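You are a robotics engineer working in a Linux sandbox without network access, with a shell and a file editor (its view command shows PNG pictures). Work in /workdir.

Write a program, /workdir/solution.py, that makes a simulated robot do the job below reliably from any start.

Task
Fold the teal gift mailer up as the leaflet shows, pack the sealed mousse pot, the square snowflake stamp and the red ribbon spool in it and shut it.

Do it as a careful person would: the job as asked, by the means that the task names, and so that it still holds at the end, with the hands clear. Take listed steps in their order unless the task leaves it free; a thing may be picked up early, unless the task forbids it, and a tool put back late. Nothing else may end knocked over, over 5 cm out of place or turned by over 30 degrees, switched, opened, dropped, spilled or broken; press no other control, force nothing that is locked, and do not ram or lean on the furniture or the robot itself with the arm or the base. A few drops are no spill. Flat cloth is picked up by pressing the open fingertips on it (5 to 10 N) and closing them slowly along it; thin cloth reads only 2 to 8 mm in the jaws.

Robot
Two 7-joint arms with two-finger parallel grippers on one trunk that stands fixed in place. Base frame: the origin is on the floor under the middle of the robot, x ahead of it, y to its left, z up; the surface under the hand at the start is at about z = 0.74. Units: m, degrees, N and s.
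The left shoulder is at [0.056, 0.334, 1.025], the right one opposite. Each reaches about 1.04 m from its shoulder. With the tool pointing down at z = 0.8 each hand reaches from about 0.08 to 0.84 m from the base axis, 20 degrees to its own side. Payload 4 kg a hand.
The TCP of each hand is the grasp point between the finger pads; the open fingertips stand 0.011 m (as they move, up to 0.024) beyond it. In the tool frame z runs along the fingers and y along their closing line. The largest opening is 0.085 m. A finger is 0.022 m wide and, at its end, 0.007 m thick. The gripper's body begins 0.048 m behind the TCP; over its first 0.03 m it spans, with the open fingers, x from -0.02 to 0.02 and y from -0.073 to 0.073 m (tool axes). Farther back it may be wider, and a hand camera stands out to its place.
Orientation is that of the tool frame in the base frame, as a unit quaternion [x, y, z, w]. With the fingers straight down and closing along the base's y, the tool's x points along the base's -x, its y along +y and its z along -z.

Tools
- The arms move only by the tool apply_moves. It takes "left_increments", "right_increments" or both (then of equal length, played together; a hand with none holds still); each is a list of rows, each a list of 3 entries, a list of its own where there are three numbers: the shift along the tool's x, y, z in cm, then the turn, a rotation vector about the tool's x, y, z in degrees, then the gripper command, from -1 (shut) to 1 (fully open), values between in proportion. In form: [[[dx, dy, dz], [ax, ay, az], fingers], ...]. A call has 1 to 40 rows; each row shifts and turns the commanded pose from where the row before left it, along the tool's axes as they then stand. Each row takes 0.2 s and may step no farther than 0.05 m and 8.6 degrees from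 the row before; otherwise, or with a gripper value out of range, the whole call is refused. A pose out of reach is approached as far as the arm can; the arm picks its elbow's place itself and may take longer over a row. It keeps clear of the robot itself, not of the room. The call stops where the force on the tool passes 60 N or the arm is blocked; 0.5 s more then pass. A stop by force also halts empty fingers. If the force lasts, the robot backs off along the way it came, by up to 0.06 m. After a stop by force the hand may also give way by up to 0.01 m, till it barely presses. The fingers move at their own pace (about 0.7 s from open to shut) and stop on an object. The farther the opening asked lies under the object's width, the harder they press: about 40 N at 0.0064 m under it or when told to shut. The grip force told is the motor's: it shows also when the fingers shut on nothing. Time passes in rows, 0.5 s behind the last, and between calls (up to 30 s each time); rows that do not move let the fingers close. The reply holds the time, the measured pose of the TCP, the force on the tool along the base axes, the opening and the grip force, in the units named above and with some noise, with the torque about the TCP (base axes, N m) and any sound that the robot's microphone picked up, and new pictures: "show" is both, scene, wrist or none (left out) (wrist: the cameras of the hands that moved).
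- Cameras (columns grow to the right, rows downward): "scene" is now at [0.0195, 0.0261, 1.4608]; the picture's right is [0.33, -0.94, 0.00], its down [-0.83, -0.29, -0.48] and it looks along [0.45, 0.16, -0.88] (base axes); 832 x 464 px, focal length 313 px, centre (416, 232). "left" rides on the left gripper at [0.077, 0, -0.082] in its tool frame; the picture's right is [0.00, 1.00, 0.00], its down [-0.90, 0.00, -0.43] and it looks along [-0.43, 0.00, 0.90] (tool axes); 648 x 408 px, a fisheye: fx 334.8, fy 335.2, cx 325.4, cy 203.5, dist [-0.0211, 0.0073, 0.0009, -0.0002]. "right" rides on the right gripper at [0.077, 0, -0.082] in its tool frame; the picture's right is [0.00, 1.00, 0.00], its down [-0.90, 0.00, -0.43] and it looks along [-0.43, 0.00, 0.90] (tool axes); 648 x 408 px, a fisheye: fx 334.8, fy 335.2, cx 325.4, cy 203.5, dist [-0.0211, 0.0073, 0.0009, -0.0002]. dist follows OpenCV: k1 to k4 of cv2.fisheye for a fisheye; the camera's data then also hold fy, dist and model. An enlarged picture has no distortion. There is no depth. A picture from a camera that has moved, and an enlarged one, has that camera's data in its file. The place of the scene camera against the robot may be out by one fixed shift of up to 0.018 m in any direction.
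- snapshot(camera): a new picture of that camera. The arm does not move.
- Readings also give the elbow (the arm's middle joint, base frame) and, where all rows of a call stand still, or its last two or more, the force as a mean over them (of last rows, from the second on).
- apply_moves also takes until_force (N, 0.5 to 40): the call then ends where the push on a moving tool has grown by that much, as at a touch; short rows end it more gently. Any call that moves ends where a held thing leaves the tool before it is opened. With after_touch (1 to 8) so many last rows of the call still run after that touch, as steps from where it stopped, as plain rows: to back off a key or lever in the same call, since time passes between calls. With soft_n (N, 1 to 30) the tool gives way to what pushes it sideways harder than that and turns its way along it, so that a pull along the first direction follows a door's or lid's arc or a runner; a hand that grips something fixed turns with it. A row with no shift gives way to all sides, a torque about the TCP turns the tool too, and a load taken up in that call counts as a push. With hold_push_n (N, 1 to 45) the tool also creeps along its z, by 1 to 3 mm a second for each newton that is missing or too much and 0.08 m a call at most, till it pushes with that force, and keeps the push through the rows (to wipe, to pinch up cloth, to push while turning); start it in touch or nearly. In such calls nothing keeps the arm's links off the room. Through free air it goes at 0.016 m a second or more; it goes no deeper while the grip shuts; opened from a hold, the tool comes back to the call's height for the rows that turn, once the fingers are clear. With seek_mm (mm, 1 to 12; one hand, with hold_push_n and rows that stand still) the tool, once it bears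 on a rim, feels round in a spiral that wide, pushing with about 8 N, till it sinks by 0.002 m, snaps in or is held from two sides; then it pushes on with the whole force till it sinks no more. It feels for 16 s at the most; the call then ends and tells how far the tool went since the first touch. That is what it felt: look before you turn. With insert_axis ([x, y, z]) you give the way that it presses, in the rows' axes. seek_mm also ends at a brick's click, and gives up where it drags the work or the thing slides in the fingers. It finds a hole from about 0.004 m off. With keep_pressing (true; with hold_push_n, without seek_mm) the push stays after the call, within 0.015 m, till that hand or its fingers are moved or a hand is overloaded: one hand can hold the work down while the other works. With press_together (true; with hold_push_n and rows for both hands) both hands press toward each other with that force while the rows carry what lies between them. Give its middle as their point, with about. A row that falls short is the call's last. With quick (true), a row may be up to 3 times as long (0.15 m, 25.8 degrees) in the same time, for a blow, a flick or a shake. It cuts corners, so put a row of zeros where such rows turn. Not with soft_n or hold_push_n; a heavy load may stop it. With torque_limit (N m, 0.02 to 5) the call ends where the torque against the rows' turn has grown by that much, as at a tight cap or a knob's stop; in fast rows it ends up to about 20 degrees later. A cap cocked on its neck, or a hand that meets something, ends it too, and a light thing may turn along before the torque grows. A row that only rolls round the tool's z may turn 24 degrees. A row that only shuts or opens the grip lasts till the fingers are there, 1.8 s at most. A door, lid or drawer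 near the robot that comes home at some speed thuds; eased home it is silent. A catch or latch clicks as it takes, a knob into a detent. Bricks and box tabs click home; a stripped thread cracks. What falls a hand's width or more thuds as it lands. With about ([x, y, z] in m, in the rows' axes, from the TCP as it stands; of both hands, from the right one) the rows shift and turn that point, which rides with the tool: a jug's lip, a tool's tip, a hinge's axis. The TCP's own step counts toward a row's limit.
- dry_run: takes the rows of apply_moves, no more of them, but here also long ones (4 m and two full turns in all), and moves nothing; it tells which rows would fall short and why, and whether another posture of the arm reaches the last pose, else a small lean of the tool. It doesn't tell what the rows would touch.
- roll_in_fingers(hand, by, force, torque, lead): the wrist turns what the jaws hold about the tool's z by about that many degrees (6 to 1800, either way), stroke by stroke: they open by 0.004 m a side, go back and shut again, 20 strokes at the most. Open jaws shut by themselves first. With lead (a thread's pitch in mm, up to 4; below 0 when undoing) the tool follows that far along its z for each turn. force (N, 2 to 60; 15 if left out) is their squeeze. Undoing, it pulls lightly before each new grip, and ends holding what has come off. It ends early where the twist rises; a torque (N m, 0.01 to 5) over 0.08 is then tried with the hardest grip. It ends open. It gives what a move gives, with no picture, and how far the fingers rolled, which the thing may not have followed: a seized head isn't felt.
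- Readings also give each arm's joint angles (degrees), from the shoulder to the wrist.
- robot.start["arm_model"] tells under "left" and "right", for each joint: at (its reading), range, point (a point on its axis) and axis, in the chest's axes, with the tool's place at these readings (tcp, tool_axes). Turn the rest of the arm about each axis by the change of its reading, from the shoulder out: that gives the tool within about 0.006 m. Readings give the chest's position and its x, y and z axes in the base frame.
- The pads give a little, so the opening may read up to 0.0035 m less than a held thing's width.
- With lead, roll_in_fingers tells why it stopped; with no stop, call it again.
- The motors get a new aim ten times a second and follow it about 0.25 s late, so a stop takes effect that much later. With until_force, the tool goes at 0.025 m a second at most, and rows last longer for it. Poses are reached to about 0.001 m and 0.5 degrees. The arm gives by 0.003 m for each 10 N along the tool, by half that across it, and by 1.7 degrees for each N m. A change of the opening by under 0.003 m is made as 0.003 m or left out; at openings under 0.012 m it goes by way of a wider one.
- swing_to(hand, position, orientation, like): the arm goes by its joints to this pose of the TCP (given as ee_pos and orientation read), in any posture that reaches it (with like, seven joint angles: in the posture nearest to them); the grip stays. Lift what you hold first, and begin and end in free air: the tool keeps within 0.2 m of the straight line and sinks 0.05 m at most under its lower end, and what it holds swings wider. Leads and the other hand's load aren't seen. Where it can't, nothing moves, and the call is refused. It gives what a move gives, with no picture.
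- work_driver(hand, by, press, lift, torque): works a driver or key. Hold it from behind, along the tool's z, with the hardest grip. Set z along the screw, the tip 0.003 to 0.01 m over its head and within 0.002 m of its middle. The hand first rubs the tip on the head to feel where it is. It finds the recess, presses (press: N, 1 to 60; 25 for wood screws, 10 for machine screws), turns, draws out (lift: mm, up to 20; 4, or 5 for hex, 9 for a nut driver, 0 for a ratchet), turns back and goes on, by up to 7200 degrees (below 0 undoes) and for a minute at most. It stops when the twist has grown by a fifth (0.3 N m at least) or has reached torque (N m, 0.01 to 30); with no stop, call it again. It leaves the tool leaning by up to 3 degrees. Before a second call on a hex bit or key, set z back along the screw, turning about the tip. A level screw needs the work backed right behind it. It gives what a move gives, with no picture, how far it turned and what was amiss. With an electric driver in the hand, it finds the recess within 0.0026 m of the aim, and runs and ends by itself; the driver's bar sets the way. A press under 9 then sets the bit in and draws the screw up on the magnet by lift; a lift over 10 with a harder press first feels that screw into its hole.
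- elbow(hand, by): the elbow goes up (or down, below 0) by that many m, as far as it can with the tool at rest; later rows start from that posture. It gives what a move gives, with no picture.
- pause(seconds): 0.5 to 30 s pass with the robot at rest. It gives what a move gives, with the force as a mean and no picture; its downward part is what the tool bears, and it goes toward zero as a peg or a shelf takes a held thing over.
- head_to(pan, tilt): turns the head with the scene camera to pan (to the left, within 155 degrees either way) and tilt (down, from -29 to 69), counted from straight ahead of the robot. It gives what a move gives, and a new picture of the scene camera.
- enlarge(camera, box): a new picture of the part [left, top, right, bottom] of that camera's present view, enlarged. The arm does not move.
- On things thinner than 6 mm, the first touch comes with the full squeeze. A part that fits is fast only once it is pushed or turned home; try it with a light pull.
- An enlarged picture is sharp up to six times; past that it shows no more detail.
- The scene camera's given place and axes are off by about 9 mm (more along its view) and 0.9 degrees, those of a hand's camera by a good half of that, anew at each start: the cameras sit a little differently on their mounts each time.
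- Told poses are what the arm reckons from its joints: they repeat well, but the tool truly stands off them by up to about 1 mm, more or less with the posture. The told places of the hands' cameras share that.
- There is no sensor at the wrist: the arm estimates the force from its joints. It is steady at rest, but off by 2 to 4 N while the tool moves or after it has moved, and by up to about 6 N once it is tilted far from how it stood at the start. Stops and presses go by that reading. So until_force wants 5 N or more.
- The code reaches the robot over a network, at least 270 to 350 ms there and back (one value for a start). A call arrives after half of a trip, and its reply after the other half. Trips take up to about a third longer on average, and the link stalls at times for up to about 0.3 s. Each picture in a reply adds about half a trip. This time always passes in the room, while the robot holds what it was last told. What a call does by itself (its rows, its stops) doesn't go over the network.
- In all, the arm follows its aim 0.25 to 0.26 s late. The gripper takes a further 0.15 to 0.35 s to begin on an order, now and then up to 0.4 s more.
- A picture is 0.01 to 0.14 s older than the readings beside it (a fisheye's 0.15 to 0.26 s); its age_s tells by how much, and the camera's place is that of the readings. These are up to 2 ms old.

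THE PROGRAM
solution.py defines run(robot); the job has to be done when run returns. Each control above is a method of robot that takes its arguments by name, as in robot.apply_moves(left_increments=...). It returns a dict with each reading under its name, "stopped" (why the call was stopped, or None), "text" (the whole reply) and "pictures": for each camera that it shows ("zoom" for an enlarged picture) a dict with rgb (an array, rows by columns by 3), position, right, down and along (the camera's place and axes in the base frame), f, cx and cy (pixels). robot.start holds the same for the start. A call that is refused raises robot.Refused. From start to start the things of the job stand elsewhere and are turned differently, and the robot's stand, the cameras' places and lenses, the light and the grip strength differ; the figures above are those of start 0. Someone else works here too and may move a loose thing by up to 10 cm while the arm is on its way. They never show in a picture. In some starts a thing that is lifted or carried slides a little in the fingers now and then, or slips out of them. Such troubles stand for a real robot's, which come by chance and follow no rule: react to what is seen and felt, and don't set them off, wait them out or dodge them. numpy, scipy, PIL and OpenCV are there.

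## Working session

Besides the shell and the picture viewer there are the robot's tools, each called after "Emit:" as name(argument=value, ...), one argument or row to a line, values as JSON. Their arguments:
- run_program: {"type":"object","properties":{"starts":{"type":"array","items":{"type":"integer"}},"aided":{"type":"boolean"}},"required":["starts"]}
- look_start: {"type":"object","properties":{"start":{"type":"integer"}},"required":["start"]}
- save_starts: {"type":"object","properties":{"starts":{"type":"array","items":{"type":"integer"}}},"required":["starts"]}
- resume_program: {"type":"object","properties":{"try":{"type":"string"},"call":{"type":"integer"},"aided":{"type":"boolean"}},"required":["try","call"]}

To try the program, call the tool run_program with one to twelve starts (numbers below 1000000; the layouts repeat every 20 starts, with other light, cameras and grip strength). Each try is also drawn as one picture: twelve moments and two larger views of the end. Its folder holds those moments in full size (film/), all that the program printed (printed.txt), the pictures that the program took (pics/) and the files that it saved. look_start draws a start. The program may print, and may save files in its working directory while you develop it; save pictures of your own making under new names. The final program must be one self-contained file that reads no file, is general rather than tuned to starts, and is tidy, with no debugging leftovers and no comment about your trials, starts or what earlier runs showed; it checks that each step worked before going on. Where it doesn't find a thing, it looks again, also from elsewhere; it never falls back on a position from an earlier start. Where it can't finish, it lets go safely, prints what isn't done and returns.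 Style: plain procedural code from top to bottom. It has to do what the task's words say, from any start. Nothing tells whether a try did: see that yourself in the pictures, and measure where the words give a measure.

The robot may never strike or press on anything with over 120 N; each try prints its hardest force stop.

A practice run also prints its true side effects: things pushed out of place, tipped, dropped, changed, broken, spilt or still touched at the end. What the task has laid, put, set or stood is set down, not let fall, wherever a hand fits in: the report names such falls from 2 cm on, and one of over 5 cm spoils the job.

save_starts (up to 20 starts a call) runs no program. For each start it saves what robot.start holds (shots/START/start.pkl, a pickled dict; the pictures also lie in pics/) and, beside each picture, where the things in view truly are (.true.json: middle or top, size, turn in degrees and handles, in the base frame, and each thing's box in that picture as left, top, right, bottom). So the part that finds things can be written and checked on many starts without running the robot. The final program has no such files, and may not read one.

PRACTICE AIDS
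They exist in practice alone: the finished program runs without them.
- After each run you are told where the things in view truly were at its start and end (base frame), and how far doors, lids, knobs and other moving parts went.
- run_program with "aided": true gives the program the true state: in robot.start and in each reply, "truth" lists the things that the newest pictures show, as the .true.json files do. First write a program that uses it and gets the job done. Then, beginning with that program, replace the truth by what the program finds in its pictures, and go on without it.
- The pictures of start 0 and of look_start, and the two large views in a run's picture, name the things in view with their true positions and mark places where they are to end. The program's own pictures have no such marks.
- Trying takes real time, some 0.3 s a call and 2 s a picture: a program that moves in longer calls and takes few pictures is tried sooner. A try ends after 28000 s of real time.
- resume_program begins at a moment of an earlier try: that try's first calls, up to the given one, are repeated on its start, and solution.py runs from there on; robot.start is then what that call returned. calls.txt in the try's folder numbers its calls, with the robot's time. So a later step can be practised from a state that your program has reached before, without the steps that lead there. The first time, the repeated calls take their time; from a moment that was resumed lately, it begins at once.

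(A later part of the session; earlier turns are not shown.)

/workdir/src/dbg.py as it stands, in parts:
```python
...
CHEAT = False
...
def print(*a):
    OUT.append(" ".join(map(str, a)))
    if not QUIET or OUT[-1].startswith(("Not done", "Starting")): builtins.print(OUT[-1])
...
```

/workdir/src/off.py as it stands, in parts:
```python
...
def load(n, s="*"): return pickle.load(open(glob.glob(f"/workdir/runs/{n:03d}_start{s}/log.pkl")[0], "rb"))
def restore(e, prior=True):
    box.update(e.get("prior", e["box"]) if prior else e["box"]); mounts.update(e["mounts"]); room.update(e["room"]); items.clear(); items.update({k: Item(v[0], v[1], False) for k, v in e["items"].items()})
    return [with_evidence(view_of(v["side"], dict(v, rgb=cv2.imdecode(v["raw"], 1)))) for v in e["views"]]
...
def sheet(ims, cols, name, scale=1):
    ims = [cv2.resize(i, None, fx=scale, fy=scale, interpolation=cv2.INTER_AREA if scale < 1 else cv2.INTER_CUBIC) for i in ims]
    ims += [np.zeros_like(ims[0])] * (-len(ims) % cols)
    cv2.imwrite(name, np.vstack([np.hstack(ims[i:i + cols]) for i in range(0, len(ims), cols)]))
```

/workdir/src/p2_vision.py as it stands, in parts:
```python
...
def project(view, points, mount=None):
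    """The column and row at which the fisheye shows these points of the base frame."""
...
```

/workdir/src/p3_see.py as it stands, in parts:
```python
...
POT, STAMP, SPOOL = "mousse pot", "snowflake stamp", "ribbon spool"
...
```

Emit:
run_program(
  starts=[1,3,4,5,6,9,10,18],
  aided=true,
)

```text
start 1: the program ran to its end; ended at 710 s after 323 calls; force stops 0; side effects: none; picture: runs/058_start1/film.png
truly, at the start (base frame, m): teal gift mailer middle [0.477, 0.113, 0.741], turned -18.0 degrees; sealed mousse pot middle [0.419, -0.167, 0.752], turned -86.0 degrees; teal gift mailer inside top [0.478, 0.117, 0.743], turned -18.0 degrees; square snowflake stamp middle [0.518, -0.159, 0.752], turned -117.0 degrees; red ribbon spool middle [0.594, -0.163, 0.751], turned -84.0 degrees; teal gift mailer right front ear middle [0.56, -0.002, 0.741], turned to -0.0 degrees (shut 90.0, open 0.0); teal gift mailer left outer wall middle [0.36, 0.15, 0.741], turned to -0.0 degrees (shut 90.0, open 0.0); teal gift mailer front wall middle [0.451, 0.032, 0.741], turned to 0.0 degrees (shut 90.0, open 0.0); teal gift mailer back wall middle [0.503, 0.194, 0.741], turned to -0.0 degrees (shut 90.0, open 0.0); teal gift mailer left front ear middle [0.342, 0.068, 0.741], turned to -0.0 degrees (shut 90.0, open 0.0); teal gift mailer left back ear middle [0.393, 0.228, 0.741], turned to 0.0 degrees (shut 90.0, open 0.0); teal gift mailer left wall top middle [0.329, 0.16, 0.741], turned to -0.0 degrees (shut 90.0, open 0.0); teal gift mailer left inner wall middle [0.299, 0.17, 0.741], turned to -0.0 degrees (shut 90.0, open 0.0); teal gift mailer right outer wall middle [0.593, 0.075, 0.741], turned to -0.0 degrees (shut 90.0, open 0.0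); teal gift mailer right back ear middle [0.612, 0.158, 0.741], turned to 0.0 degrees (shut 90.0, open 0.0); teal gift mailer lid middle [0.528, 0.274, 0.741], turned to -0.0 degrees (shut 90.0, open 0.0)
truly, at the end (base frame, m): teal gift mailer left wall top middle [0.545, 0.211, 0.8], turned to 88.2 degrees (shut 90.0, open 0.0); teal gift mailer right wall top middle [0.535, 0.031, 0.8], turned to 87.2 degrees (shut 90.0, open 0.0); teal gift mailer left lid wing middle [0.545, 0.203, 0.776], turned to 89.7 degrees (shut 90.0, open 0.0); teal gift mailer left outer wall middle [0.545, 0.214, 0.771], turned to 89.5 degrees (shut 90.0, open 0.0); teal gift mailer right lid wing middle [0.536, 0.039, 0.776], turned to 89.0 degrees (shut 90.0, open 0.0); teal gift mailer right outer wall middle [0.535, 0.028, 0.771], turned to 89.5 degrees (shut 90.0, open 0.0); teal gift mailer left inner wall middle [0.545, 0.207, 0.771], turned to 91.1 degrees (shut 90.0, open 0.0); teal gift mailer right inner wall middle [0.536, 0.035, 0.771], turned to 92.1 degrees (shut 90.0, open 0.0); teal gift mailer lid middle [0.541, 0.121, 0.797], turned to 91.3 degrees (shut 90.0, open 0.0); teal gift mailer back wall middle [0.596, 0.118, 0.771], turned to 91.1 degrees (shut 90.0, open 0.0); teal gift mailer tuck flap middle [0.486, 0.124, 0.769], turned to 88.3 degrees (shut 90.0, open 0.0); teal gift mailer front wall middle [0.483, 0.124, 0.77], turned to 89.3 degrees (shut 90.0, open 0.0); mailer leaflet middle [0.93, 0.201, 0.873], turned -77.0 degrees; snowflake t-shirt middle [0.683, 0.63, 0.772], its own corners (two of the hem, then the upper outer ends) [[0.604, 0.625, 0.741], [0.676, 0.633, 0.741], [0.732, 0.531, 0.741], [0.628, 0.706, 0.741]], the middle of its top edge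 [0.767, 0.607, 0.745], 20% lying open
truly, parts that move: teal gift mailer right front ear turns from 90 (shut) to 0 (open) degrees: -0 at the start, -6.6 to 156.9 on the way, 89.5 at the end; teal gift mailer left outer wall turns from 90 (shut) to 0 (open) degrees: -0 at the start, -0 to 90.5 on the way, 89.5 at the end; teal gift mailer front wall turns from 90 (shut) to 0 (open) degrees: 0 at the start, 0 to 138 on the way, 89.3 at the end; teal gift mailer back wall turns from 90 (shut) to 0 (open) degrees: -0 at the start, -0 to 91.7 on the way, 91.1 at the end; teal gift mailer left front ear turns from 90 (shut) to 0 (open) degrees: -0 at the start, -6.6 to 163.1 on the way, 89.5 at the end; teal gift mailer left back ear turns from 90 (shut) to 0 (open) degrees: 0 at the start, -1 to 158.8 on the way, 89.5 at the end; teal gift mailer left wall top turns from 90 (shut) to 0 (open) degrees: -0 at the start, -0 to 99.2 on the way, 88.2 at the end; teal gift mailer left inner wall turns from 90 (shut) to 0 (open) degrees: -0 at the start, -0 to 109.5 on the way, 91.1 at the end

start 3: the program ran to its end; ended at 611 s after 286 calls; force stops 0; side effects: square snowflake stamp was let fall 4 cm into its place; picture: runs/058_start3/film.png
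truly, at the start (base frame, m): teal gift mailer middle [0.549, 0.065, 0.741], turned 54.0 degrees; sealed mousse pot middle [0.375, -0.148, 0.752], turned -101.0 degrees; teal gift mailer inside top [0.546, 0.068, 0.743], turned 54.0 degrees; square snowflake stamp middle [0.524, -0.18, 0.752], turned -70.0 degrees; red ribbon spool middle [0.617, -0.166, 0.751], turned -97.0 degrees; teal gift mailer back wall middle [0.48, 0.116, 0.741], turned to -0.0 degrees (shut 90.0, open 0.0); teal gift mailer lid middle [0.412, 0.165, 0.741], turned to -0.0 degrees (shut 90.0, open 0.0); teal gift mailer left back ear middle [0.414, 0.022, 0.741], turned to 0.0 degrees (shut 90.0, open 0.0); teal gift mailer left lid wing middle [0.351, 0.082, 0.741], turned to 0.0 degrees (shut 90.0, open 0.0); teal gift mailer right back ear middle [0.549, 0.208, 0.741], turned to 0.0 degrees (shut 90.0, open 0.0); teal gift mailer right lid wing middle [0.472, 0.249, 0.741], turned to 0.0 degrees (shut 90.0, open 0.0); teal gift mailer tuck flap middle [0.347, 0.212, 0.741], turned to -0.0 degrees (shut 90.0, open 0.0); teal gift mailer left inner wall middle [0.44, -0.086, 0.741], turned to 0.0 degrees (shut 90.0, open 0.0); teal gift mailer left outer wall middle [0.478, -0.034, 0.741], turned to -0.0 degrees (shut 90.0, open 0.0); teal gift mailer left front ear middle [0.55, -0.077, 0.741], turned to -0.0 degrees (shut 90.0, open 0.0); teal gift mailer left wall top middle [0.459, -0.06, 0.741], turned to 0.0 degrees (shut 90.0, open 0.0)
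truly, at the end (base frame, m): teal gift mailer middle [0.539, 0.135, 0.741], turned -93.0 degrees; sealed mousse pot middle [0.375, -0.148, 0.752], turned -101.0 degrees; teal gift mailer inside top [0.543, 0.135, 0.743], turned -93.0 degrees; square snowflake stamp middle [0.534, 0.002, 0.752], turned -126.0 degrees; red ribbon spool middle [0.617, -0.166, 0.751], turned -97.0 degrees; teal gift mailer left lid wing middle [0.601, 0.236, 0.855], turned to 1.3 degrees (shut 90.0, open 0.0); teal gift mailer tuck flap middle [0.597, 0.132, 0.935], turned to 0.1 degrees (shut 90.0, open 0.0); teal gift mailer left wall top middle [0.543, 0.225, 0.8], turned to 80.3 degrees (shut 90.0, open 0.0); teal gift mailer left outer wall middle [0.543, 0.229, 0.771], turned to 89.6 degrees (shut 90.0, open 0.0); teal gift mailer left inner wall middle [0.543, 0.221, 0.772], turned to 98.9 degrees (shut 90.0, open 0.0); teal gift mailer lid middle [0.596, 0.132, 0.854], turned to 0.2 degrees (shut 90.0, open 0.0); teal gift mailer right lid wing middle [0.59, 0.029, 0.855], turned to 3.5 degrees (shut 90.0, open 0.0); teal gift mailer front wall middle [0.482, 0.138, 0.77], turned to 90.2 degrees (shut 90.0, open 0.0); teal gift mailer right wall top middle [0.534, 0.045, 0.8], turned to 81.7 degrees (shut 90.0, open 0.0); teal gift mailer back wall middle [0.595, 0.132, 0.771], turned to 89.4 degrees (shut 90.0, open 0.0); teal gift mailer right outer wall middle [0.534, 0.042, 0.771], turned to 89.6 degrees (shut 90.0, open 0.0)
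truly, parts that move: teal gift mailer back wall turns from 90 (shut) to 0 (open) degrees: -0 at the start, -0 to 91.7 on the way, 89.4 at the end; teal gift mailer lid turns from 90 (shut) to 0 (open) degrees: -0 at the start, -1.9 to 13.9 on the way, 0.2 at the end; teal gift mailer left back ear turns from 90 (shut) to 0 (open) degrees: 0 at the start, -1 to 158 on the way, 89.5 at the end; teal gift mailer left lid wing turns from 90 (shut) to 0 (open) degrees: 0 at the start, 0 to 10 on the way, 1.3 at the end; teal gift mailer right back ear turns from 90 (shut) to 0 (open) degrees: 0 at the start, -4.6 to 155 on the way, 89.5 at the end; teal gift mailer right lid wing turns from 90 (shut) to 0 (open) degrees: 0 at the start, 0 to 16.9 on the way, 3.5 at the end; teal gift mailer tuck flap turns from 90 (shut) to 0 (open) degrees: -0 at the start, -0 to 0.1 on the way, 0.1 at the end; teal gift mailer left inner wall turns from 90 (shut) to 0 (open) degrees: 0 at the start, 0 to 109.4 on the way, 98.9 at the end
Starting anew on packing the snowflake stamp: stopped in row 13 (right hand): the held thing left the tool; the commanded pose is now the measured one
Starting anew on packing the snowflake stamp: stopped in row 5 (right hand): the held thing left the tool; the commanded pose is now the measured one
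Not done: the snowflake stamp was not found

start 4: the program ran to its end; ended at 803 s after 360 calls; force stops 0; side effects: none; picture: runs/058_start4/film.png
truly, at the start (base frame, m): teal gift mailer middle [0.537, 0.106, 0.741], turned 63.0 degrees; sealed mousse pot middle [0.439, -0.212, 0.752], turned -96.0 degrees; teal gift mailer inside top [0.533, 0.108, 0.743], turned 63.0 degrees; square snowflake stamp middle [0.561, -0.214, 0.752], turned -113.0 degrees; red ribbon spool middle [0.638, -0.191, 0.751], turned -104.0 degrees; teal gift mailer back wall middle [0.46, 0.145, 0.741], turned to -0.0 degrees (shut 90.0, open 0.0); teal gift mailer left back ear middle [0.41, 0.042, 0.741], turned to 0.0 degrees (shut 90.0, open 0.0); teal gift mailer left inner wall middle [0.453, -0.06, 0.741], turned to 0.0 degrees (shut 90.0, open 0.0); teal gift mailer lid middle [0.386, 0.183, 0.741], turned to -0.0 degrees (shut 90.0, open 0.0); teal gift mailer left outer wall middle [0.482, -0.003, 0.741], turned to -0.0 degrees (shut 90.0, open 0.0); teal gift mailer left lid wing middle [0.338, 0.091, 0.741], turned to 0.0 degrees (shut 90.0, open 0.0); teal gift mailer left wall top middle [0.467, -0.032, 0.741], turned to 0.0 degrees (shut 90.0, open 0.0); teal gift mailer left front ear middle [0.56, -0.034, 0.741], turned to -0.0 degrees (shut 90.0, open 0.0); teal gift mailer right back ear middle [0.514, 0.247, 0.741], turned to 0.0 degrees (shut 90.0, open 0.0); teal gift mailer front wall middle [0.613, 0.068, 0.741], turned to 0.0 degrees (shut 90.0, open 0.0); teal gift mailer right lid wing middle [0.431, 0.275, 0.741], turned to 0.0 degrees (shut 90.0, open 0.0)
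truly, at the end (base frame, m): teal gift mailer left wall top middle [0.53, 0.215, 0.8], turned to 80.1 degrees (shut 90.0, open 0.0); teal gift mailer right wall top middle [0.527, 0.035, 0.8], turned to 85.0 degrees (shut 90.0, open 0.0); teal gift mailer left lid wing middle [0.53, 0.207, 0.776], turned to 89.8 degrees (shut 90.0, open 0.0); teal gift mailer left outer wall middle [0.53, 0.218, 0.771], turned to 89.6 degrees (shut 90.0, open 0.0); teal gift mailer right lid wing middle [0.528, 0.043, 0.776], turned to 89.0 degrees (shut 90.0, open 0.0); teal gift mailer left inner wall middle [0.53, 0.211, 0.772], turned to 99.1 degrees (shut 90.0, open 0.0); teal gift mailer right outer wall middle [0.527, 0.031, 0.771], turned to 89.5 degrees (shut 90.0, open 0.0); teal gift mailer right inner wall middle [0.527, 0.039, 0.772], turned to 94.2 degrees (shut 90.0, open 0.0); teal gift mailer lid middle [0.529, 0.125, 0.797], turned to 91.3 degrees (shut 90.0, open 0.0); teal gift mailer back wall middle [0.584, 0.124, 0.771], turned to 91.1 degrees (shut 90.0, open 0.0); teal gift mailer front wall middle [0.472, 0.126, 0.77], turned to 89.3 degrees (shut 90.0, open 0.0); snowflake t-shirt middle [0.733, 0.58, 0.772], its own corners (two of the hem, then the upper outer ends) [[0.654, 0.575, 0.741], [0.726, 0.583, 0.741], [0.782, 0.481, 0.741], [0.678, 0.656, 0.741]], the middle of its top edge [0.817, 0.557, 0.745], 20% lying open; mailer leaflet middle [0.982, -0.019, 0.873], turned -80.0 degrees
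truly, parts that move: teal gift mailer back wall turns from 90 (shut) to 0 (open) degrees: -0 at the start, -0 to 92.4 on the way, 91.1 at the end; teal gift mailer left back ear turns from 90 (shut) to 0 (open) degrees: 0 at the start, -1 to 156.6 on the way, 89.5 at the end; teal gift mailer left inner wall turns from 90 (shut) to 0 (open) degrees: 0 at the start, 0 to 104.9 on the way, 99.1 at the end; teal gift mailer lid turns from 90 (shut) to 0 (open) degrees: -0 at the start, -4.8 to 91.3 on the way, 91.3 at the end; teal gift mailer left outer wall turns from 90 (shut) to 0 (open) degrees: -0 at the start, -0 to 90.5 on the way, 89.6 at the end; teal gift mailer left lid wing turns from 90 (shut) to 0 (open) degrees: 0 at the start, 0 to 153.7 on the way, 89.8 at the end; teal gift mailer left wall top turns from 90 (shut) to 0 (open) degrees: 0 at the start, 0 to 99.2 on the way, 80.1 at the end; teal gift mailer left front ear turns from 90 (shut) to 0 (open) degrees: -0 at the start, -5.7 to 164.6 on the way, 89.5 at the end
Starting anew on packing the mousse pot: the mousse pot has moved

start 5: the program ran to its end; ended at 719 s after 336 calls; force stops 0; side effects: none; picture: runs/058_start5/film.png
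truly, at the start (base frame, m): teal gift mailer middle [0.573, 0.252, 0.741], turned -111.0 degrees; sealed mousse pot middle [0.481, -0.153, 0.752], turned -77.0 degrees; teal gift mailer inside top [0.577, 0.25, 0.743], turned -111.0 degrees; square snowflake stamp middle [0.564, -0.19, 0.752], turned -109.0 degrees; red ribbon spool middle [0.675, -0.157, 0.751], turned -127.0 degrees; teal gift mailer front wall middle [0.493, 0.281, 0.741], turned to 0.0 degrees (shut 90.0, open 0.0); teal gift mailer left front ear middle [0.534, 0.389, 0.741], turned to -0.0 degrees (shut 90.0, open 0.0); teal gift mailer right front ear middle [0.454, 0.174, 0.741], turned to -0.0 degrees (shut 90.0, open 0.0); teal gift mailer back wall middle [0.653, 0.222, 0.741], turned to -0.0 degrees (shut 90.0, open 0.0); teal gift mailer left outer wall middle [0.616, 0.366, 0.741], turned to -0.0 degrees (shut 90.0, open 0.0); teal gift mailer right outer wall middle [0.53, 0.137, 0.741], turned to -0.0 degrees (shut 90.0, open 0.0); teal gift mailer left wall top middle [0.627, 0.397, 0.741], turned to 0.0 degrees (shut 90.0, open 0.0); teal gift mailer right wall top middle [0.519, 0.107, 0.741], turned to 0.0 degrees (shut 90.0, open 0.0); teal gift mailer left back ear middle [0.692, 0.33, 0.741], turned to 0.0 degrees (shut 90.0, open 0.0); teal gift mailer right back ear middle [0.612, 0.115, 0.741], turned to 0.0 degrees (shut 90.0, open 0.0); teal gift mailer left inner wall middle [0.638, 0.426, 0.741], turned to 0.0 degrees (shut 90.0, open 0.0)
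truly, at the end (base frame, m): teal gift mailer right wall top middle [0.538, 0.041, 0.8], turned to 87.3 degrees (shut 90.0, open 0.0); teal gift mailer left wall top middle [0.541, 0.221, 0.8], turned to 80.1 degrees (shut 90.0, open 0.0); teal gift mailer right lid wing middle [0.539, 0.048, 0.776], turned to 88.9 degrees (shut 90.0, open 0.0); teal gift mailer right outer wall middle [0.538, 0.037, 0.771], turned to 89.5 degrees (shut 90.0, open 0.0); teal gift mailer left lid wing middle [0.542, 0.213, 0.776], turned to 89.0 degrees (shut 90.0, open 0.0); teal gift mailer left outer wall middle [0.541, 0.224, 0.771], turned to 89.6 degrees (shut 90.0, open 0.0); teal gift mailer right inner wall middle [0.538, 0.044, 0.771], turned to 92.0 degrees (shut 90.0, open 0.0); teal gift mailer left inner wall middle [0.541, 0.217, 0.772], turned to 99.1 degrees (shut 90.0, open 0.0); teal gift mailer lid middle [0.54, 0.131, 0.797], turned to 91.2 degrees (shut 90.0, open 0.0); teal gift mailer back wall middle [0.596, 0.13, 0.771], turned to 91.2 degrees (shut 90.0, open 0.0); teal gift mailer front wall middle [0.483, 0.132, 0.77], turned to 89.2 degrees (shut 90.0, open 0.0); snowflake t-shirt middle [0.733, 0.629, 0.772], its own corners (two of the hem, then the upper outer ends) [[0.654, 0.625, 0.741], [0.726, 0.633, 0.741], [0.782, 0.531, 0.741], [0.678, 0.706, 0.741]], the middle of its top edge [0.817, 0.606, 0.745], 20% lying open
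truly, parts that move: teal gift mailer front wall turns from 90 (shut) to 0 (open) degrees: 0 at the start, 0 to 137.2 on the way, 89.2 at the end; teal gift mailer left front ear turns from 90 (shut) to 0 (open) degrees: -0 at the start, -5 to 160.7 on the way, 89.5 at the end; teal gift mailer right front ear turns from 90 (shut) to 0 (open) degrees: -0 at the start, -5 to 158.9 on the way, 89.5 at the end; teal gift mailer back wall turns from 90 (shut) to 0 (open) degrees: -0 at the start, -0 to 91.4 on the way, 91.2 at the end; teal gift mailer left outer wall turns from 90 (shut) to 0 (open) degrees: -0 at the start, -0 to 90 on the way, 89.6 at the end; teal gift mailer right outer wall turns from 90 (shut) to 0 (open) degrees: -0 at the start, -0 to 90.5 on the way, 89.5 at the end; teal gift mailer left wall top turns from 90 (shut) to 0 (open) degrees: 0 at the start, 0 to 98.7 on the way, 80.1 at the end; teal gift mailer right wall top turns from 90 (shut) to 0 (open) degrees: 0 at the start, 0 to 88.5 on the way, 87.3 at the end

start 6: the program ran to its end; ended at 689 s after 321 calls; force stops 0; side effects: none; picture: runs/058_start6/film.png
truly, at the start (base frame, m): teal gift mailer middle [0.499, 0.122, 0.741], turned -29.0 degrees; sealed mousse pot middle [0.356, -0.19, 0.752], turned -126.0 degrees; teal gift mailer inside top [0.501, 0.126, 0.743], turned -29.0 degrees; square snowflake stamp middle [0.468, -0.211, 0.752], turned -108.0 degrees; red ribbon spool middle [0.553, -0.211, 0.751], turned -121.0 degrees; teal gift mailer back wall middle [0.54, 0.198, 0.741], turned to -0.0 degrees (shut 90.0, open 0.0); teal gift mailer left back ear middle [0.439, 0.251, 0.741], turned to 0.0 degrees (shut 90.0, open 0.0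); teal gift mailer lid middle [0.581, 0.271, 0.741], turned to -0.0 degrees (shut 90.0, open 0.0); teal gift mailer left outer wall middle [0.392, 0.181, 0.741], turned to -0.0 degrees (shut 90.0, open 0.0); teal gift mailer left lid wing middle [0.49, 0.321, 0.741], turned to 0.0 degrees (shut 90.0, open 0.0); teal gift mailer left wall top middle [0.363, 0.197, 0.741], turned to 0.0 degrees (shut 90.0, open 0.0); teal gift mailer right back ear middle [0.64, 0.141, 0.741], turned to 0.0 degrees (shut 90.0, open 0.0); teal gift mailer front wall middle [0.458, 0.048, 0.741], turned to 0.0 degrees (shut 90.0, open 0.0); teal gift mailer left inner wall middle [0.336, 0.212, 0.741], turned to 0.0 degrees (shut 90.0, open 0.0); teal gift mailer right lid wing middle [0.672, 0.222, 0.741], turned to 0.0 degrees (shut 90.0, open 0.0); teal gift mailer right outer wall middle [0.607, 0.064, 0.741], turned to -0.0 degrees (shut 90.0, open 0.0)
truly, at the end (base frame, m): teal gift mailer left wall top middle [0.538, 0.214, 0.8], turned to 80.7 degrees (shut 90.0, open 0.0); teal gift mailer right wall top middle [0.535, 0.034, 0.8], turned to 82.6 degrees (shut 90.0, open 0.0); teal gift mailer left lid wing middle [0.539, 0.206, 0.776], turned to 89.5 degrees (shut 90.0, open 0.0); teal gift mailer right lid wing middle [0.536, 0.041, 0.776], turned to 89.0 degrees (shut 90.0, open 0.0); teal gift mailer left outer wall middle [0.539, 0.217, 0.771], turned to 89.6 degrees (shut 90.0, open 0.0); teal gift mailer right outer wall middle [0.535, 0.03, 0.771], turned to 89.6 degrees (shut 90.0, open 0.0); teal gift mailer left inner wall middle [0.538, 0.21, 0.772], turned to 98.5 degrees (shut 90.0, open 0.0); teal gift mailer right inner wall middle [0.535, 0.037, 0.772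], turned to 96.6 degrees (shut 90.0, open 0.0); teal gift mailer lid middle [0.537, 0.124, 0.797], turned to 91.3 degrees (shut 90.0, open 0.0); teal gift mailer back wall middle [0.593, 0.123, 0.771], turned to 91.1 degrees (shut 90.0, open 0.0); teal gift mailer tuck flap middle [0.483, 0.125, 0.769], turned to 88.3 degrees (shut 90.0, open 0.0); teal gift mailer front wall middle [0.48, 0.125, 0.77], turned to 89.3 degrees (shut 90.0, open 0.0); mailer leaflet middle [0.881, 0.032, 0.873], turned -95.0 degrees; snowflake t-shirt middle [0.633, 0.58, 0.772], its own corners (two of the hem, then the upper outer ends) [[0.554, 0.575, 0.741], [0.626, 0.583, 0.741], [0.682, 0.481, 0.741], [0.578, 0.656, 0.741]], the middle of its top edge [0.717, 0.557, 0.745], 20% lying open
truly, parts that move: teal gift mailer back wall turns from 90 (shut) to 0 (open) degrees: -0 at the start, -0 to 92.1 on the way, 91.1 at the end; teal gift mailer left back ear turns from 90 (shut) to 0 (open) degrees: 0 at the start, -1 to 157.4 on the way, 89.5 at the end; teal gift mailer lid turns from 90 (shut) to 0 (open) degrees: -0 at the start, -5.1 to 91.3 on the way, 91.3 at the end; teal gift mailer left outer wall turns from 90 (shut) to 0 (open) degrees: -0 at the start, -0 to 90.2 on the way, 89.6 at the end; teal gift mailer left lid wing turns from 90 (shut) to 0 (open) degrees: 0 at the start, -0.3 to 155.4 on the way, 89.5 at the end; teal gift mailer left wall top turns from 90 (shut) to 0 (open) degrees: 0 at the start, 0 to 99 on the way, 80.7 at the end; teal gift mailer right back ear turns from 90 (shut) to 0 (open) degrees: 0 at the start, -4.6 to 154.5 on the way, 89.5 at the end; teal gift mailer front wall turns from 90 (shut) to 0 (open) degrees: 0 at the start, 0 to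 138 on the way, 89.3 at the end

start 9: the program ran to its end; ended at 773 s after 349 calls; force stops 0; side effects: none; picture: runs/058_start9/film.png
truly, at the start (base frame, m): teal gift mailer middle [0.539, 0.168, 0.741], turned -63.0 degrees; sealed mousse pot middle [0.478, -0.111, 0.752], turned -73.0 degrees; teal gift mailer inside top [0.542, 0.169, 0.743], turned -63.0 degrees; square snowflake stamp middle [0.556, -0.085, 0.752], turned -96.0 degrees; red ribbon spool middle [0.67, -0.139, 0.751], turned -89.0 degrees; teal gift mailer left outer wall middle [0.483, 0.277, 0.741], turned to -0.0 degrees (shut 90.0, open 0.0); teal gift mailer front wall middle [0.463, 0.129, 0.741], turned to 0.0 degrees (shut 90.0, open 0.0); teal gift mailer left front ear middle [0.411, 0.231, 0.741], turned to -0.0 degrees (shut 90.0, open 0.0); teal gift mailer left wall top middle [0.468, 0.305, 0.741], turned to 0.0 degrees (shut 90.0, open 0.0); teal gift mailer back wall middle [0.615, 0.207, 0.741], turned to -0.0 degrees (shut 90.0, open 0.0); teal gift mailer left back ear middle [0.561, 0.308, 0.741], turned to 0.0 degrees (shut 90.0, open 0.0); teal gift mailer left inner wall middle [0.454, 0.334, 0.741], turned to 0.0 degrees (shut 90.0, open 0.0); teal gift mailer right outer wall middle [0.594, 0.058, 0.741], turned to -0.0 degrees (shut 90.0, open 0.0); teal gift mailer right front ear middle [0.516, 0.027, 0.741], turned to -0.0 degrees (shut 90.0, open 0.0); teal gift mailer lid middle [0.689, 0.245, 0.741], turned to -0.0 degrees (shut 90.0, open 0.0); teal gift mailer right back ear middle [0.666, 0.104, 0.741], turned to 0.0 degrees (shut 90.0, open 0.0)
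truly, at the end (base frame, m): teal gift mailer left wall top middle [0.545, 0.24, 0.8], turned to 80.4 degrees (shut 90.0, open 0.0); teal gift mailer right wall top middle [0.541, 0.059, 0.8], turned to 83.7 degrees (shut 90.0, open 0.0); teal gift mailer left lid wing middle [0.545, 0.232, 0.776], turned to 89.0 degrees (shut 90.0, open 0.0); teal gift mailer right lid wing middle [0.542, 0.067, 0.776], turned to 89.0 degrees (shut 90.0, open 0.0); teal gift mailer left outer wall middle [0.545, 0.243, 0.771], turned to 89.6 degrees (shut 90.0, open 0.0); teal gift mailer right outer wall middle [0.541, 0.056, 0.771], turned to 89.6 degrees (shut 90.0, open 0.0); teal gift mailer left inner wall middle [0.545, 0.236, 0.772], turned to 98.8 degrees (shut 90.0, open 0.0); teal gift mailer right inner wall middle [0.542, 0.063, 0.772], turned to 95.6 degrees (shut 90.0, open 0.0); teal gift mailer lid middle [0.543, 0.15, 0.797], turned to 91.2 degrees (shut 90.0, open 0.0); teal gift mailer back wall middle [0.599, 0.149, 0.771], turned to 91.2 degrees (shut 90.0, open 0.0); teal gift mailer tuck flap middle [0.489, 0.15, 0.769], turned to 88.4 degrees (shut 90.0, open 0.0); teal gift mailer front wall middle [0.486, 0.15, 0.77], turned to 89.2 degrees (shut 90.0, open 0.0)
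truly, parts that move: teal gift mailer left outer wall turns from 90 (shut) to 0 (open) degrees: -0 at the start, -0 to 90.5 on the way, 89.6 at the end; teal gift mailer front wall turns from 90 (shut) to 0 (open) degrees: 0 at the start, 0 to 138.4 on the way, 89.2 at the end; teal gift mailer left front ear turns from 90 (shut) to 0 (open) degrees: -0 at the start, -7.6 to 162.6 on the way, 89.5 at the end; teal gift mailer left wall top turns from 90 (shut) to 0 (open) degrees: 0 at the start, 0 to 99.2 on the way, 80.4 at the end; teal gift mailer back wall turns from 90 (shut) to 0 (open) degrees: -0 at the start, -0 to 91.3 on the way, 91.2 at the end; teal gift mailer left back ear turns from 90 (shut) to 0 (open) degrees: 0 at the start, -1 to 159 on the way, 89.5 at the end; teal gift mailer left inner wall turns from 90 (shut) to 0 (open) degrees: 0 at the start, 0 to 108.8 on the way, 98.8 at the end; teal gift mailer right outer wall turns from 90 (shut) to 0 (open) degrees: -0 at the start, -0 to 90.5 on the way, 89.6 at the end
Starting anew on packing the mousse pot: stopped in row 3 (right hand): the held thing left the tool; the commanded pose is now the measured one
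Starting anew on packing the mousse pot: stopped in row 1 (right hand): the held thing left the tool; the commanded pose is now the measured one

start 10: the program ran to its end; ended at 733 s after 334 calls; force stops 0; side effects: none; picture: runs/058_start10/film.png
truly, at the start (base frame, m): teal gift mailer middle [0.451, 0.038, 0.741], turned 6.0 degrees; sealed mousse pot middle [0.349, -0.223, 0.752], turned -107.0 degrees; teal gift mailer inside top [0.451, 0.042, 0.743], turned 6.0 degrees; square snowflake stamp middle [0.437, -0.209, 0.752], turned -82.0 degrees; red ribbon spool middle [0.523, -0.212, 0.751], turned -90.0 degrees; teal gift mailer right back ear middle [0.557, 0.133, 0.741], turned to 0.0 degrees (shut 90.0, open 0.0); teal gift mailer right outer wall middle [0.573, 0.05, 0.741], turned to -0.0 degrees (shut 90.0, open 0.0); teal gift mailer back wall middle [0.442, 0.123, 0.741], turned to -0.0 degrees (shut 90.0, open 0.0); teal gift mailer right lid wing middle [0.537, 0.218, 0.741], turned to 0.0 degrees (shut 90.0, open 0.0); teal gift mailer right wall top middle [0.605, 0.054, 0.741], turned to 0.0 degrees (shut 90.0, open 0.0); teal gift mailer right inner wall middle [0.637, 0.057, 0.741], turned to 0.0 degrees (shut 90.0, open 0.0); teal gift mailer lid middle [0.434, 0.207, 0.741], turned to -0.0 degrees (shut 90.0, open 0.0); teal gift mailer right front ear middle [0.574, -0.034, 0.741], turned to -0.0 degrees (shut 90.0, open 0.0); teal gift mailer front wall middle [0.46, -0.047, 0.741], turned to 0.0 degrees (shut 90.0, open 0.0); teal gift mailer tuck flap middle [0.426, 0.286, 0.741], turned to -0.0 degrees (shut 90.0, open 0.0); teal gift mailer left back ear middle [0.328, 0.11, 0.741], turned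 to 0.0 degrees (shut 90.0, open 0.0)
truly, at the end (base frame, m): teal gift mailer left wall top middle [0.535, 0.213, 0.8], turned to 80.7 degrees (shut 90.0, open 0.0); teal gift mailer right wall top middle [0.536, 0.033, 0.8], turned to 84.0 degrees (shut 90.0, open 0.0); teal gift mailer left lid wing middle [0.536, 0.205, 0.776], turned to 89.8 degrees (shut 90.0, open 0.0); teal gift mailer right lid wing middle [0.536, 0.041, 0.776], turned to 89.0 degrees (shut 90.0, open 0.0); teal gift mailer left outer wall middle [0.535, 0.216, 0.771], turned to 89.6 degrees (shut 90.0, open 0.0); teal gift mailer right outer wall middle [0.536, 0.029, 0.771], turned to 89.5 degrees (shut 90.0, open 0.0); teal gift mailer left inner wall middle [0.535, 0.209, 0.772], turned to 98.5 degrees (shut 90.0, open 0.0); teal gift mailer right inner wall middle [0.536, 0.036, 0.772], turned to 95.3 degrees (shut 90.0, open 0.0); teal gift mailer lid middle [0.536, 0.123, 0.797], turned to 91.2 degrees (shut 90.0, open 0.0); teal gift mailer back wall middle [0.592, 0.123, 0.771], turned to 91.2 degrees (shut 90.0, open 0.0); teal gift mailer tuck flap middle [0.482, 0.123, 0.769], turned to 88.3 degrees (shut 90.0, open 0.0); teal gift mailer front wall middle [0.479, 0.123, 0.77], turned to 89.2 degrees (shut 90.0, open 0.0); mailer leaflet middle [0.881, 0.021, 0.873], turned -91.0 degrees; snowflake t-shirt middle [0.633, 0.58, 0.772], its own corners (two of the hem, then the upper outer ends) [[0.554, 0.575, 0.741], [0.626, 0.583, 0.741], [0.682, 0.481, 0.741], [0.578, 0.656, 0.741]], the middle of its top edge [0.717, 0.557, 0.745], 20% lying open
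truly, parts that move: teal gift mailer right back ear turns from 90 (shut) to 0 (open) degrees: 0 at the start, -5.6 to 155.4 on the way, 89.5 at the end; teal gift mailer right outer wall turns from 90 (shut) to 0 (open) degrees: -0 at the start, -0 to 90.4 on the way, 89.5 at the end; teal gift mailer back wall turns from 90 (shut) to 0 (open) degrees: -0 at the start, -0 to 92.2 on the way, 91.2 at the end; teal gift mailer right lid wing turns from 90 (shut) to 0 (open) degrees: 0 at the start, 0 to 150.5 on the way, 89 at the end; teal gift mailer right wall top turns from 90 (shut) to 0 (open) degrees: 0 at the start, 0 to 85.4 on the way, 84 at the end; teal gift mailer right inner wall turns from 90 (shut) to 0 (open) degrees: 0 at the start, 0 to 119.7 on the way, 95.3 at the end; teal gift mailer lid turns from 90 (shut) to 0 (open) degrees: -0 at the start, -4.8 to 91.2 on the way, 91.2 at the end; teal gift mailer right front ear turns from 90 (shut) to 0 (open) degrees: -0 at the start, -10.3 to 156 on the way, 89.5 at the end
Starting anew on packing the mousse pot: the mousse pot has moved

start 18: the program ran to its end; ended at 769 s after 332 calls; force stops 0; side effects: none; picture: runs/058_start18/film.png
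truly, at the start (base frame, m): teal gift mailer middle [0.537, -0.012, 0.741], turned -1.0 degrees; sealed mousse pot middle [0.427, -0.268, 0.752], turned -122.0 degrees; teal gift mailer inside top [0.537, -0.008, 0.743], turned -1.0 degrees; square snowflake stamp middle [0.543, -0.261, 0.752], turned -104.0 degrees; red ribbon spool middle [0.619, -0.286, 0.751], turned -92.0 degrees; teal gift mailer back wall middle [0.539, 0.074, 0.741], turned to -0.0 degrees (shut 90.0, open 0.0); teal gift mailer lid middle [0.54, 0.158, 0.741], turned to -0.0 degrees (shut 90.0, open 0.0); teal gift mailer right back ear middle [0.653, 0.07, 0.741], turned to 0.0 degrees (shut 90.0, open 0.0); teal gift mailer left back ear middle [0.424, 0.074, 0.741], turned to 0.0 degrees (shut 90.0, open 0.0); teal gift mailer front wall middle [0.535, -0.097, 0.741], turned to 0.0 degrees (shut 90.0, open 0.0); teal gift mailer left front ear middle [0.421, -0.094, 0.741], turned to -0.0 degrees (shut 90.0, open 0.0); teal gift mailer right lid wing middle [0.643, 0.157, 0.741], turned to 0.0 degrees (shut 90.0, open 0.0); teal gift mailer left lid wing middle [0.437, 0.16, 0.741], turned to 0.0 degrees (shut 90.0, open 0.0); teal gift mailer right outer wall middle [0.659, -0.014, 0.741], turned to -0.0 degrees (shut 90.0, open 0.0); teal gift mailer left outer wall middle [0.414, -0.01, 0.741], turned to -0.0 degrees (shut 90.0, open 0.0); teal gift mailer tuck flap middle [0.542, 0.238, 0.741], turned to -0.0 degrees (shut 90.0, open 0.0)
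truly, at the end (base frame, m): teal gift mailer right wall top middle [0.535, 0.025, 0.8], turned to 84.1 degrees (shut 90.0, open 0.0); teal gift mailer left wall top middle [0.538, 0.206, 0.799], turned to 93.5 degrees (shut 90.0, open 0.0); teal gift mailer right lid wing middle [0.536, 0.033, 0.776], turned to 89.0 degrees (shut 90.0, open 0.0); teal gift mailer left lid wing middle [0.538, 0.198, 0.776], turned to 89.9 degrees (shut 90.0, open 0.0); teal gift mailer right outer wall middle [0.535, 0.022, 0.771], turned to 89.5 degrees (shut 90.0, open 0.0); teal gift mailer left outer wall middle [0.538, 0.209, 0.771], turned to 89.5 degrees (shut 90.0, open 0.0); teal gift mailer right inner wall middle [0.535, 0.029, 0.772], turned to 95.2 degrees (shut 90.0, open 0.0); teal gift mailer left inner wall middle [0.538, 0.202, 0.771], turned to 85.8 degrees (shut 90.0, open 0.0); teal gift mailer lid middle [0.537, 0.116, 0.797], turned to 91.2 degrees (shut 90.0, open 0.0); teal gift mailer back wall middle [0.593, 0.115, 0.771], turned to 91.2 degrees (shut 90.0, open 0.0); teal gift mailer tuck flap middle [0.483, 0.116, 0.769], turned to 88.4 degrees (shut 90.0, open 0.0); teal gift mailer front wall middle [0.48, 0.117, 0.77], turned to 89.2 degrees (shut 90.0, open 0.0); snowflake t-shirt middle [0.733, 0.53, 0.772], its own corners (two of the hem, then the upper outer ends) [[0.654, 0.525, 0.741], [0.726, 0.533, 0.741], [0.782, 0.431, 0.741], [0.678, 0.606, 0.741]], the middle of its top edge [0.817, 0.507, 0.745], 20% lying open; mailer leaflet middle [0.979, 0.019, 0.873], turned -95.0 degrees
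truly, parts that move: teal gift mailer back wall turns from 90 (shut) to 0 (open) degrees: -0 at the start, -0 to 91.8 on the way, 91.2 at the end; teal gift mailer lid turns from 90 (shut) to 0 (open) degrees: -0 at the start, -4.4 to 91.2 on the way, 91.2 at the end; teal gift mailer right back ear turns from 90 (shut) to 0 (open) degrees: 0 at the start, -5 to 155.2 on the way, 89.5 at the end; teal gift mailer left back ear turns from 90 (shut) to 0 (open) degrees: 0 at the start, -1 to 158.7 on the way, 89.5 at the end; teal gift mailer front wall turns from 90 (shut) to 0 (open) degrees: 0 at the start, 0 to 136.7 on the way, 89.2 at the end; teal gift mailer left front ear turns from 90 (shut) to 0 (open) degrees: -0 at the start, -4 to 162.1 on the way, 89.5 at the end; teal gift mailer right lid wing turns from 90 (shut) to 0 (open) degrees: 0 at the start, 0 to 149.2 on the way, 89 at the end; teal gift mailer left lid wing turns from 90 (shut) to 0 (open) degrees: 0 at the start, 0 to 154.6 on the way, 89.9 at the end
```

```bash
cd /workdir
cd runs/058_start3; tail -n 22 out.txt | cut -c1-170; grep -n "^pick\|^carry\|^set_down" trace.txt | cut -c1-170 | tail -n 22; echo; cd ../058_start9; grep -n "^pick\|^carry\|^set_down" trace.txt | cut -c1-170 | grep -B3 -A1 "left the"
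```

```text
   228 heard: click, click
[235 t512] fold_side FAILED x=539 Lbe=90 Li=99 Lo=90 Lt=80 err[-1.0 1.9 0.6]  
[235 t512] fold_side   err[2.4 0.4 0.1]  
   snowf [0.9 0.8]   (array([315.9,  -1.9,  12. ]), 0)
   snowf [-0.8 -0.1]   (array([315.9,  -1.9,  12. ]), 0)
  !stop 242 stopped in row 13 (right hand): the held thing left the tool; the commanded pose is now th
   packed snowf [315.1  -1. ] (array([143.8, -25.2,  12. ]), 0)
Starting anew on packing the snowflake stamp: stopped in row 13 (right hand): the held thing left the tool; the commanded pose is now the measured one
[248 t542] until   err[2.3 0.3 0.0]  
   snowf [1.6 0.8] -1  (array([143.7, -24.9,  12. ]), 0)
   snowf [0.8 2.4] -1  (array([143.7, -24.9,  12. ]), 0)
  !stop 255 stopped in row 5 (right hand): the held thing left the tool; the commanded pose is now the
   packed snowf [142.9 -23.3] (array([133.5,  -0.3,  12. ]), 180)
Starting anew on packing the snowflake stamp: stopped in row 5 (right hand): the held thing left the tool; the commanded pose is now the measured one
[261 t565] until   err[2.3 0.3 -0.0]  
   snowf None   (array([133.5,  -0.2,  12. ]), 180)
   snowf None   (array([133.5,  -0.2,  12. ]), 180)
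   snowf None   (array([133.5,  -0.2,  12. ]), 180)
   snowf None   (array([133.5,  -0.2,  12. ]), 180)
   snowf None   (array([133.5,  -0.2,  12. ]), 180)
   packed snowf False (array([133.5,  -0.2,  12. ]), 180)
Not done: the snowflake stamp was not found
173:pick 238 r[314.1 -2 54.5] F[0 1 1] w64.4/0 | 
174:pick 240 r[315.4 -0.8 11.8] F[ 1 -0 0] w64.4/0 | 
175:pick 241 r[315.5 -1.2 12.5] F[ 1 0 -0] w40.0/18 | 
176:carry 242 STOP stopped in row 13 (right hand): the held thing left the tool; the comm r[100.9 -26.6 93.1] F[ 2 2 -2] w37.1/0 | B=89 sno[144. -25. 12.]t0
182:pick 251 r[143.3 -23 55.6] F[ 1 -1 1] w64.1/0 | 
183:pick 253 r[143.2 -23.3 11.1] F[ 1 3 -0] w64.1/0 | 
184:pick 254 r[143.3 -23.2 11.6] F[ 3 0 -0] w40.0/18 | sno[144. -23. 12.]t0
185:carry 255 STOP stopped in row 5 (right hand): the held thing left the tool; the comma r[136.4 -23.6 89.3] F[2 0 2] w37.1/0 | sno[133. -0. 12.]t180

171:pick 232 r[265.9 -53 56.1] F[-0 -1 -1] w69.9/0 | 
172:pick 234 r[266.4 -53.6 10.7] F[ 0 -0 -1] w69.9/0 | 
173:pick 235 r[266.8 -53.3 11.5] F[ 0 0 -1] w44.5/13 | 
174:carry 236 STOP stopped in row 3 (right hand): the held thing left the tool; the comma r[265.9 -53.4 78.5] F[-1 1 -0] w42.8/0 | mou[263. -52. 13.]t0
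180:pick 245 r[263.5 -51.1 55.8] F[-2 1 -0] w70.5/0 | 
181:pick 247 r[262.7 -52.5 11.3] F[-1 0 -2] w70.5/0 | 
182:pick 248 r[262.9 -52.9 11.3] F[-1 -0 -0] w42.8/29 | 
183:carry 249 STOP stopped in row 1 (right hand): the held thing left the tool; the comma r[262.6 -52.8 32.8] F[-0 0 -1] w43.5/1 | 
189:pick 258 r[263.2 -51.7 56.5] F[-2 0 -1] w70.5/0 | 
```

```bash
cd /workdir/src; cat off.py | cut -c1-250; ls ../runs/058_start3/pics | tail -n 22 | tr '\n' ' '; cat t_items.py | cut -c1-250; ls ../runs | tail -n 24 | tr '\n' ' '
```

```text
"""offline helpers: from off import *"""
import pickle, glob, sys, time
for _f in sorted(glob.glob("/workdir/src/p[0-7]_*.py")): exec(compile(open(_f).read(), _f, "exec"))
np.set_printoptions(precision=1, suppress=True, linewidth=200)
def load(n, s="*"): return pickle.load(open(glob.glob(f"/workdir/runs/{n:03d}_start{s}/log.pkl")[0], "rb"))
def restore(e, prior=True):
    box.update(e.get("prior", e["box"]) if prior else e["box"]); mounts.update(e["mounts"]); room.update(e["room"]); items.clear(); items.update({k: Item(v[0], v[1], False) for k, v in e["items"].items()})
    return [with_evidence(view_of(v["side"], dict(v, rgb=cv2.imdecode(v["raw"], 1)))) for v in e["views"]]
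def overlay(v, states=(), gain=1.3):
    im = np.clip(255 * (v["rgb"] / 255 * gain) ** 0.7, 0, 255).astype(np.uint8)[:, :, ::-1].copy()
    for s, col in zip(states, ((0, 0, 255), (0, 255, 255))):
        for n in PANELS:
            p = project(v, on_panels(s, {n: RIMS[n][0] + (0, 0, CARD / 2)})); cv2.polylines(im, [np.round(p * 8).astype(np.int32)], True, col, 1, cv2.LINE_AA, 3)
    return im
def sheet(ims, cols, name, scale=1):
    ims = [cv2.resize(i, None, fx=scale, fy=scale, interpolation=cv2.INTER_AREA if scale < 1 else cv2.INTER_CUBIC) for i in ims]
    ims += [np.zeros_like(ims[0])] * (-len(ims) % cols)
    cv2.imwrite(name, np.vstack([np.hstack(ims[i:i + cols]) for i in range(0, len(ims), cols)]))
309_left.json 309_left.png 311_right.json 311_right.png 313_right.json 313_right.png 314_left.json 314_left.png 317_right.json 317_right.png 319_right.json 319_right.png 320_left.json 320_left.png 322_right.json 322_right.png 324_right.json 324_right.png 325_left.json 325_left.png 327_right.json 327_right.png import pickle, json, time
for f in ("p0_model.py","p2_vision.py"): exec(open(f).read())
rows=[]
for s in (0,3,8,11,13,14):
    st=pickle.load(open(f'../shots/{s}/start.pkl','rb'))
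    T={t['name']:t for k in ('scene','left','right') for t in json.load(open(f'../shots/{s}/pics/000_{k}.true.json'))['things']}
    m=T['teal gift mailer']; state=dict(box,x=m['centre'][0]*1000,y=m['centre'][1]*1000,yaw=m['yaw'])
    for k in mounts: mounts[k]=np.zeros(6)
    views=[view_of(k,st['pictures'][SIDE[k]]) for k in SIDES]
    new,q=fit_edges(views,state,dict(x=1,y=1,yaw=0.5),True)
    row=[]
    for v in views:
      for n in ('sealed mousse pot','square snowflake stamp','red ribbon spool'):
        c=np.array(T[n]['centre'])*1000; g=np.arange(-40,40,0.5); X,Y=np.meshgrid(g,g)
        P=np.stack([c[0]-Y,c[1]-X,np.full_like(X,764)],-1); uv=project(v,P).astype(np.float32)
        im=np.clip(cv2.remap(v['rgb'],uv[...,0],uv[...,1],cv2.INTER_CUBIC),0,255).astype(np.uint8); cv2.circle(im,(80,80),46,(0,255,0),1); row.append(im)
    rows.append(np.hstack(row))
cv2.imwrite('/tmp/m.png',np.vstack(rows)[...,::-1])
M=np.vstack(rows).astype(int)
for r in range(6): print([M[r*160+y,x].tolist() for x,y in ((80,55),(80,105),(80,38),(38,80),(215,55),(265,105),(400,70),(400,42))])
049_start11 050_start11 051_start0 051_start10 051_start11 051_start15 051_start18 051_start2 051_start4 051_start8 052_start11 053_start11 054_start15 055_start15 056_start11 057_start11 058_start1 058_start10 058_start18 058_start3 058_start4 058_start5 058_start6 058_start9 
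```

```bash
cd /workdir/src; cat > /tmp/v.py <<'EOF'
from off import *
L = load(58, 3); ims = []
for e in [e for e in L if e["kind"] == "item"][-6:-3] + [e for e in L if e["kind"] == "look"][-1:]:
    for v in restore(e)[-2:][:1 if e["kind"] == "look" else 2][-1:]:
        c = np.array(e["titems"][STAMP]["centre"]) * 1000; g = np.arange(-70, 70, 0.5); X, Y = np.meshgrid(g, g)
        uv = project(v, np.stack([c[0] - Y, c[1] - X, np.full_like(X, 764)], -1)).astype(np.float32)
        im = cv2.remap(v["rgb"], uv[..., 0], uv[..., 1], cv2.INTER_CUBIC); print([im[y, x].round().tolist() for x, y in ((140, 140), (140, 115), (115, 140), (160, 160), (140, 230))])
        ims.append(np.clip(im, 0, 255).astype(np.uint8)[:, :, ::-1])
sheet(ims, 4, "/tmp/m.png")
EOF
PYTHONPATH=. python3 /tmp/v.py
```

```text
Traceback (most recent call last):
  File "/tmp/v.py", line 1, in <module>
    from off import *
  File "/workdir/src/off.py", line 3, in <module>
    for _f in sorted(glob.glob("/workdir/src/p[0-7]_*.py")): exec(compile(open(_f).read(), _f, "exec"))
                                                             ~~~~^^^^^^^^^^^^^^^^^^^^^^^^^^^^^^^^^^^^^^
  File "/workdir/src/p0_model.py", line 11, in <module>
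    import cv2
ModuleNotFoundError: No module named 'cv2'
```

View /tmp/m.png

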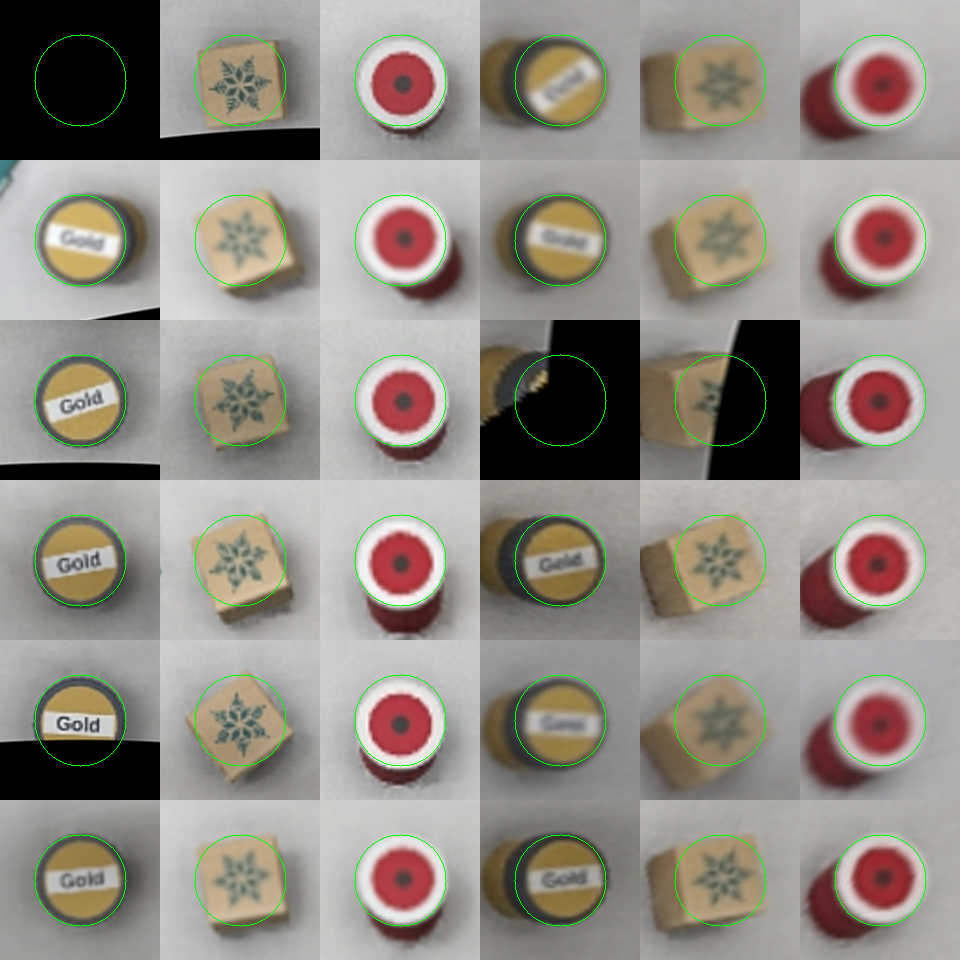

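```bash
cd /workdir/src; PYTHONPATH=.:$PYTHONPATH python3 /tmp/v.py
```

```text
[[87.0, 82.0, 64.0], [134.0, 115.0, 88.0], [47.0, 64.0, 61.0], [118.0, 102.0, 78.0], [165.0, 165.0, 167.0]]
[[168.0, 76.0, 63.0], [168.0, 77.0, 63.0], [151.0, 70.0, 58.0], [170.0, 78.0, 63.0], [184.0, 184.0, 183.0]]
[[0.0, 0.0, 0.0], [0.0, 0.0, 0.0], [0.0, 0.0, 0.0], [0.0, 0.0, 0.0], [0.0, 0.0, 0.0]]
[[148.0, 67.0, 55.0], [145.0, 66.0, 54.0], [136.0, 64.0, 53.0], [152.0, 69.0, 56.0], [177.0, 175.0, 173.0]]
```

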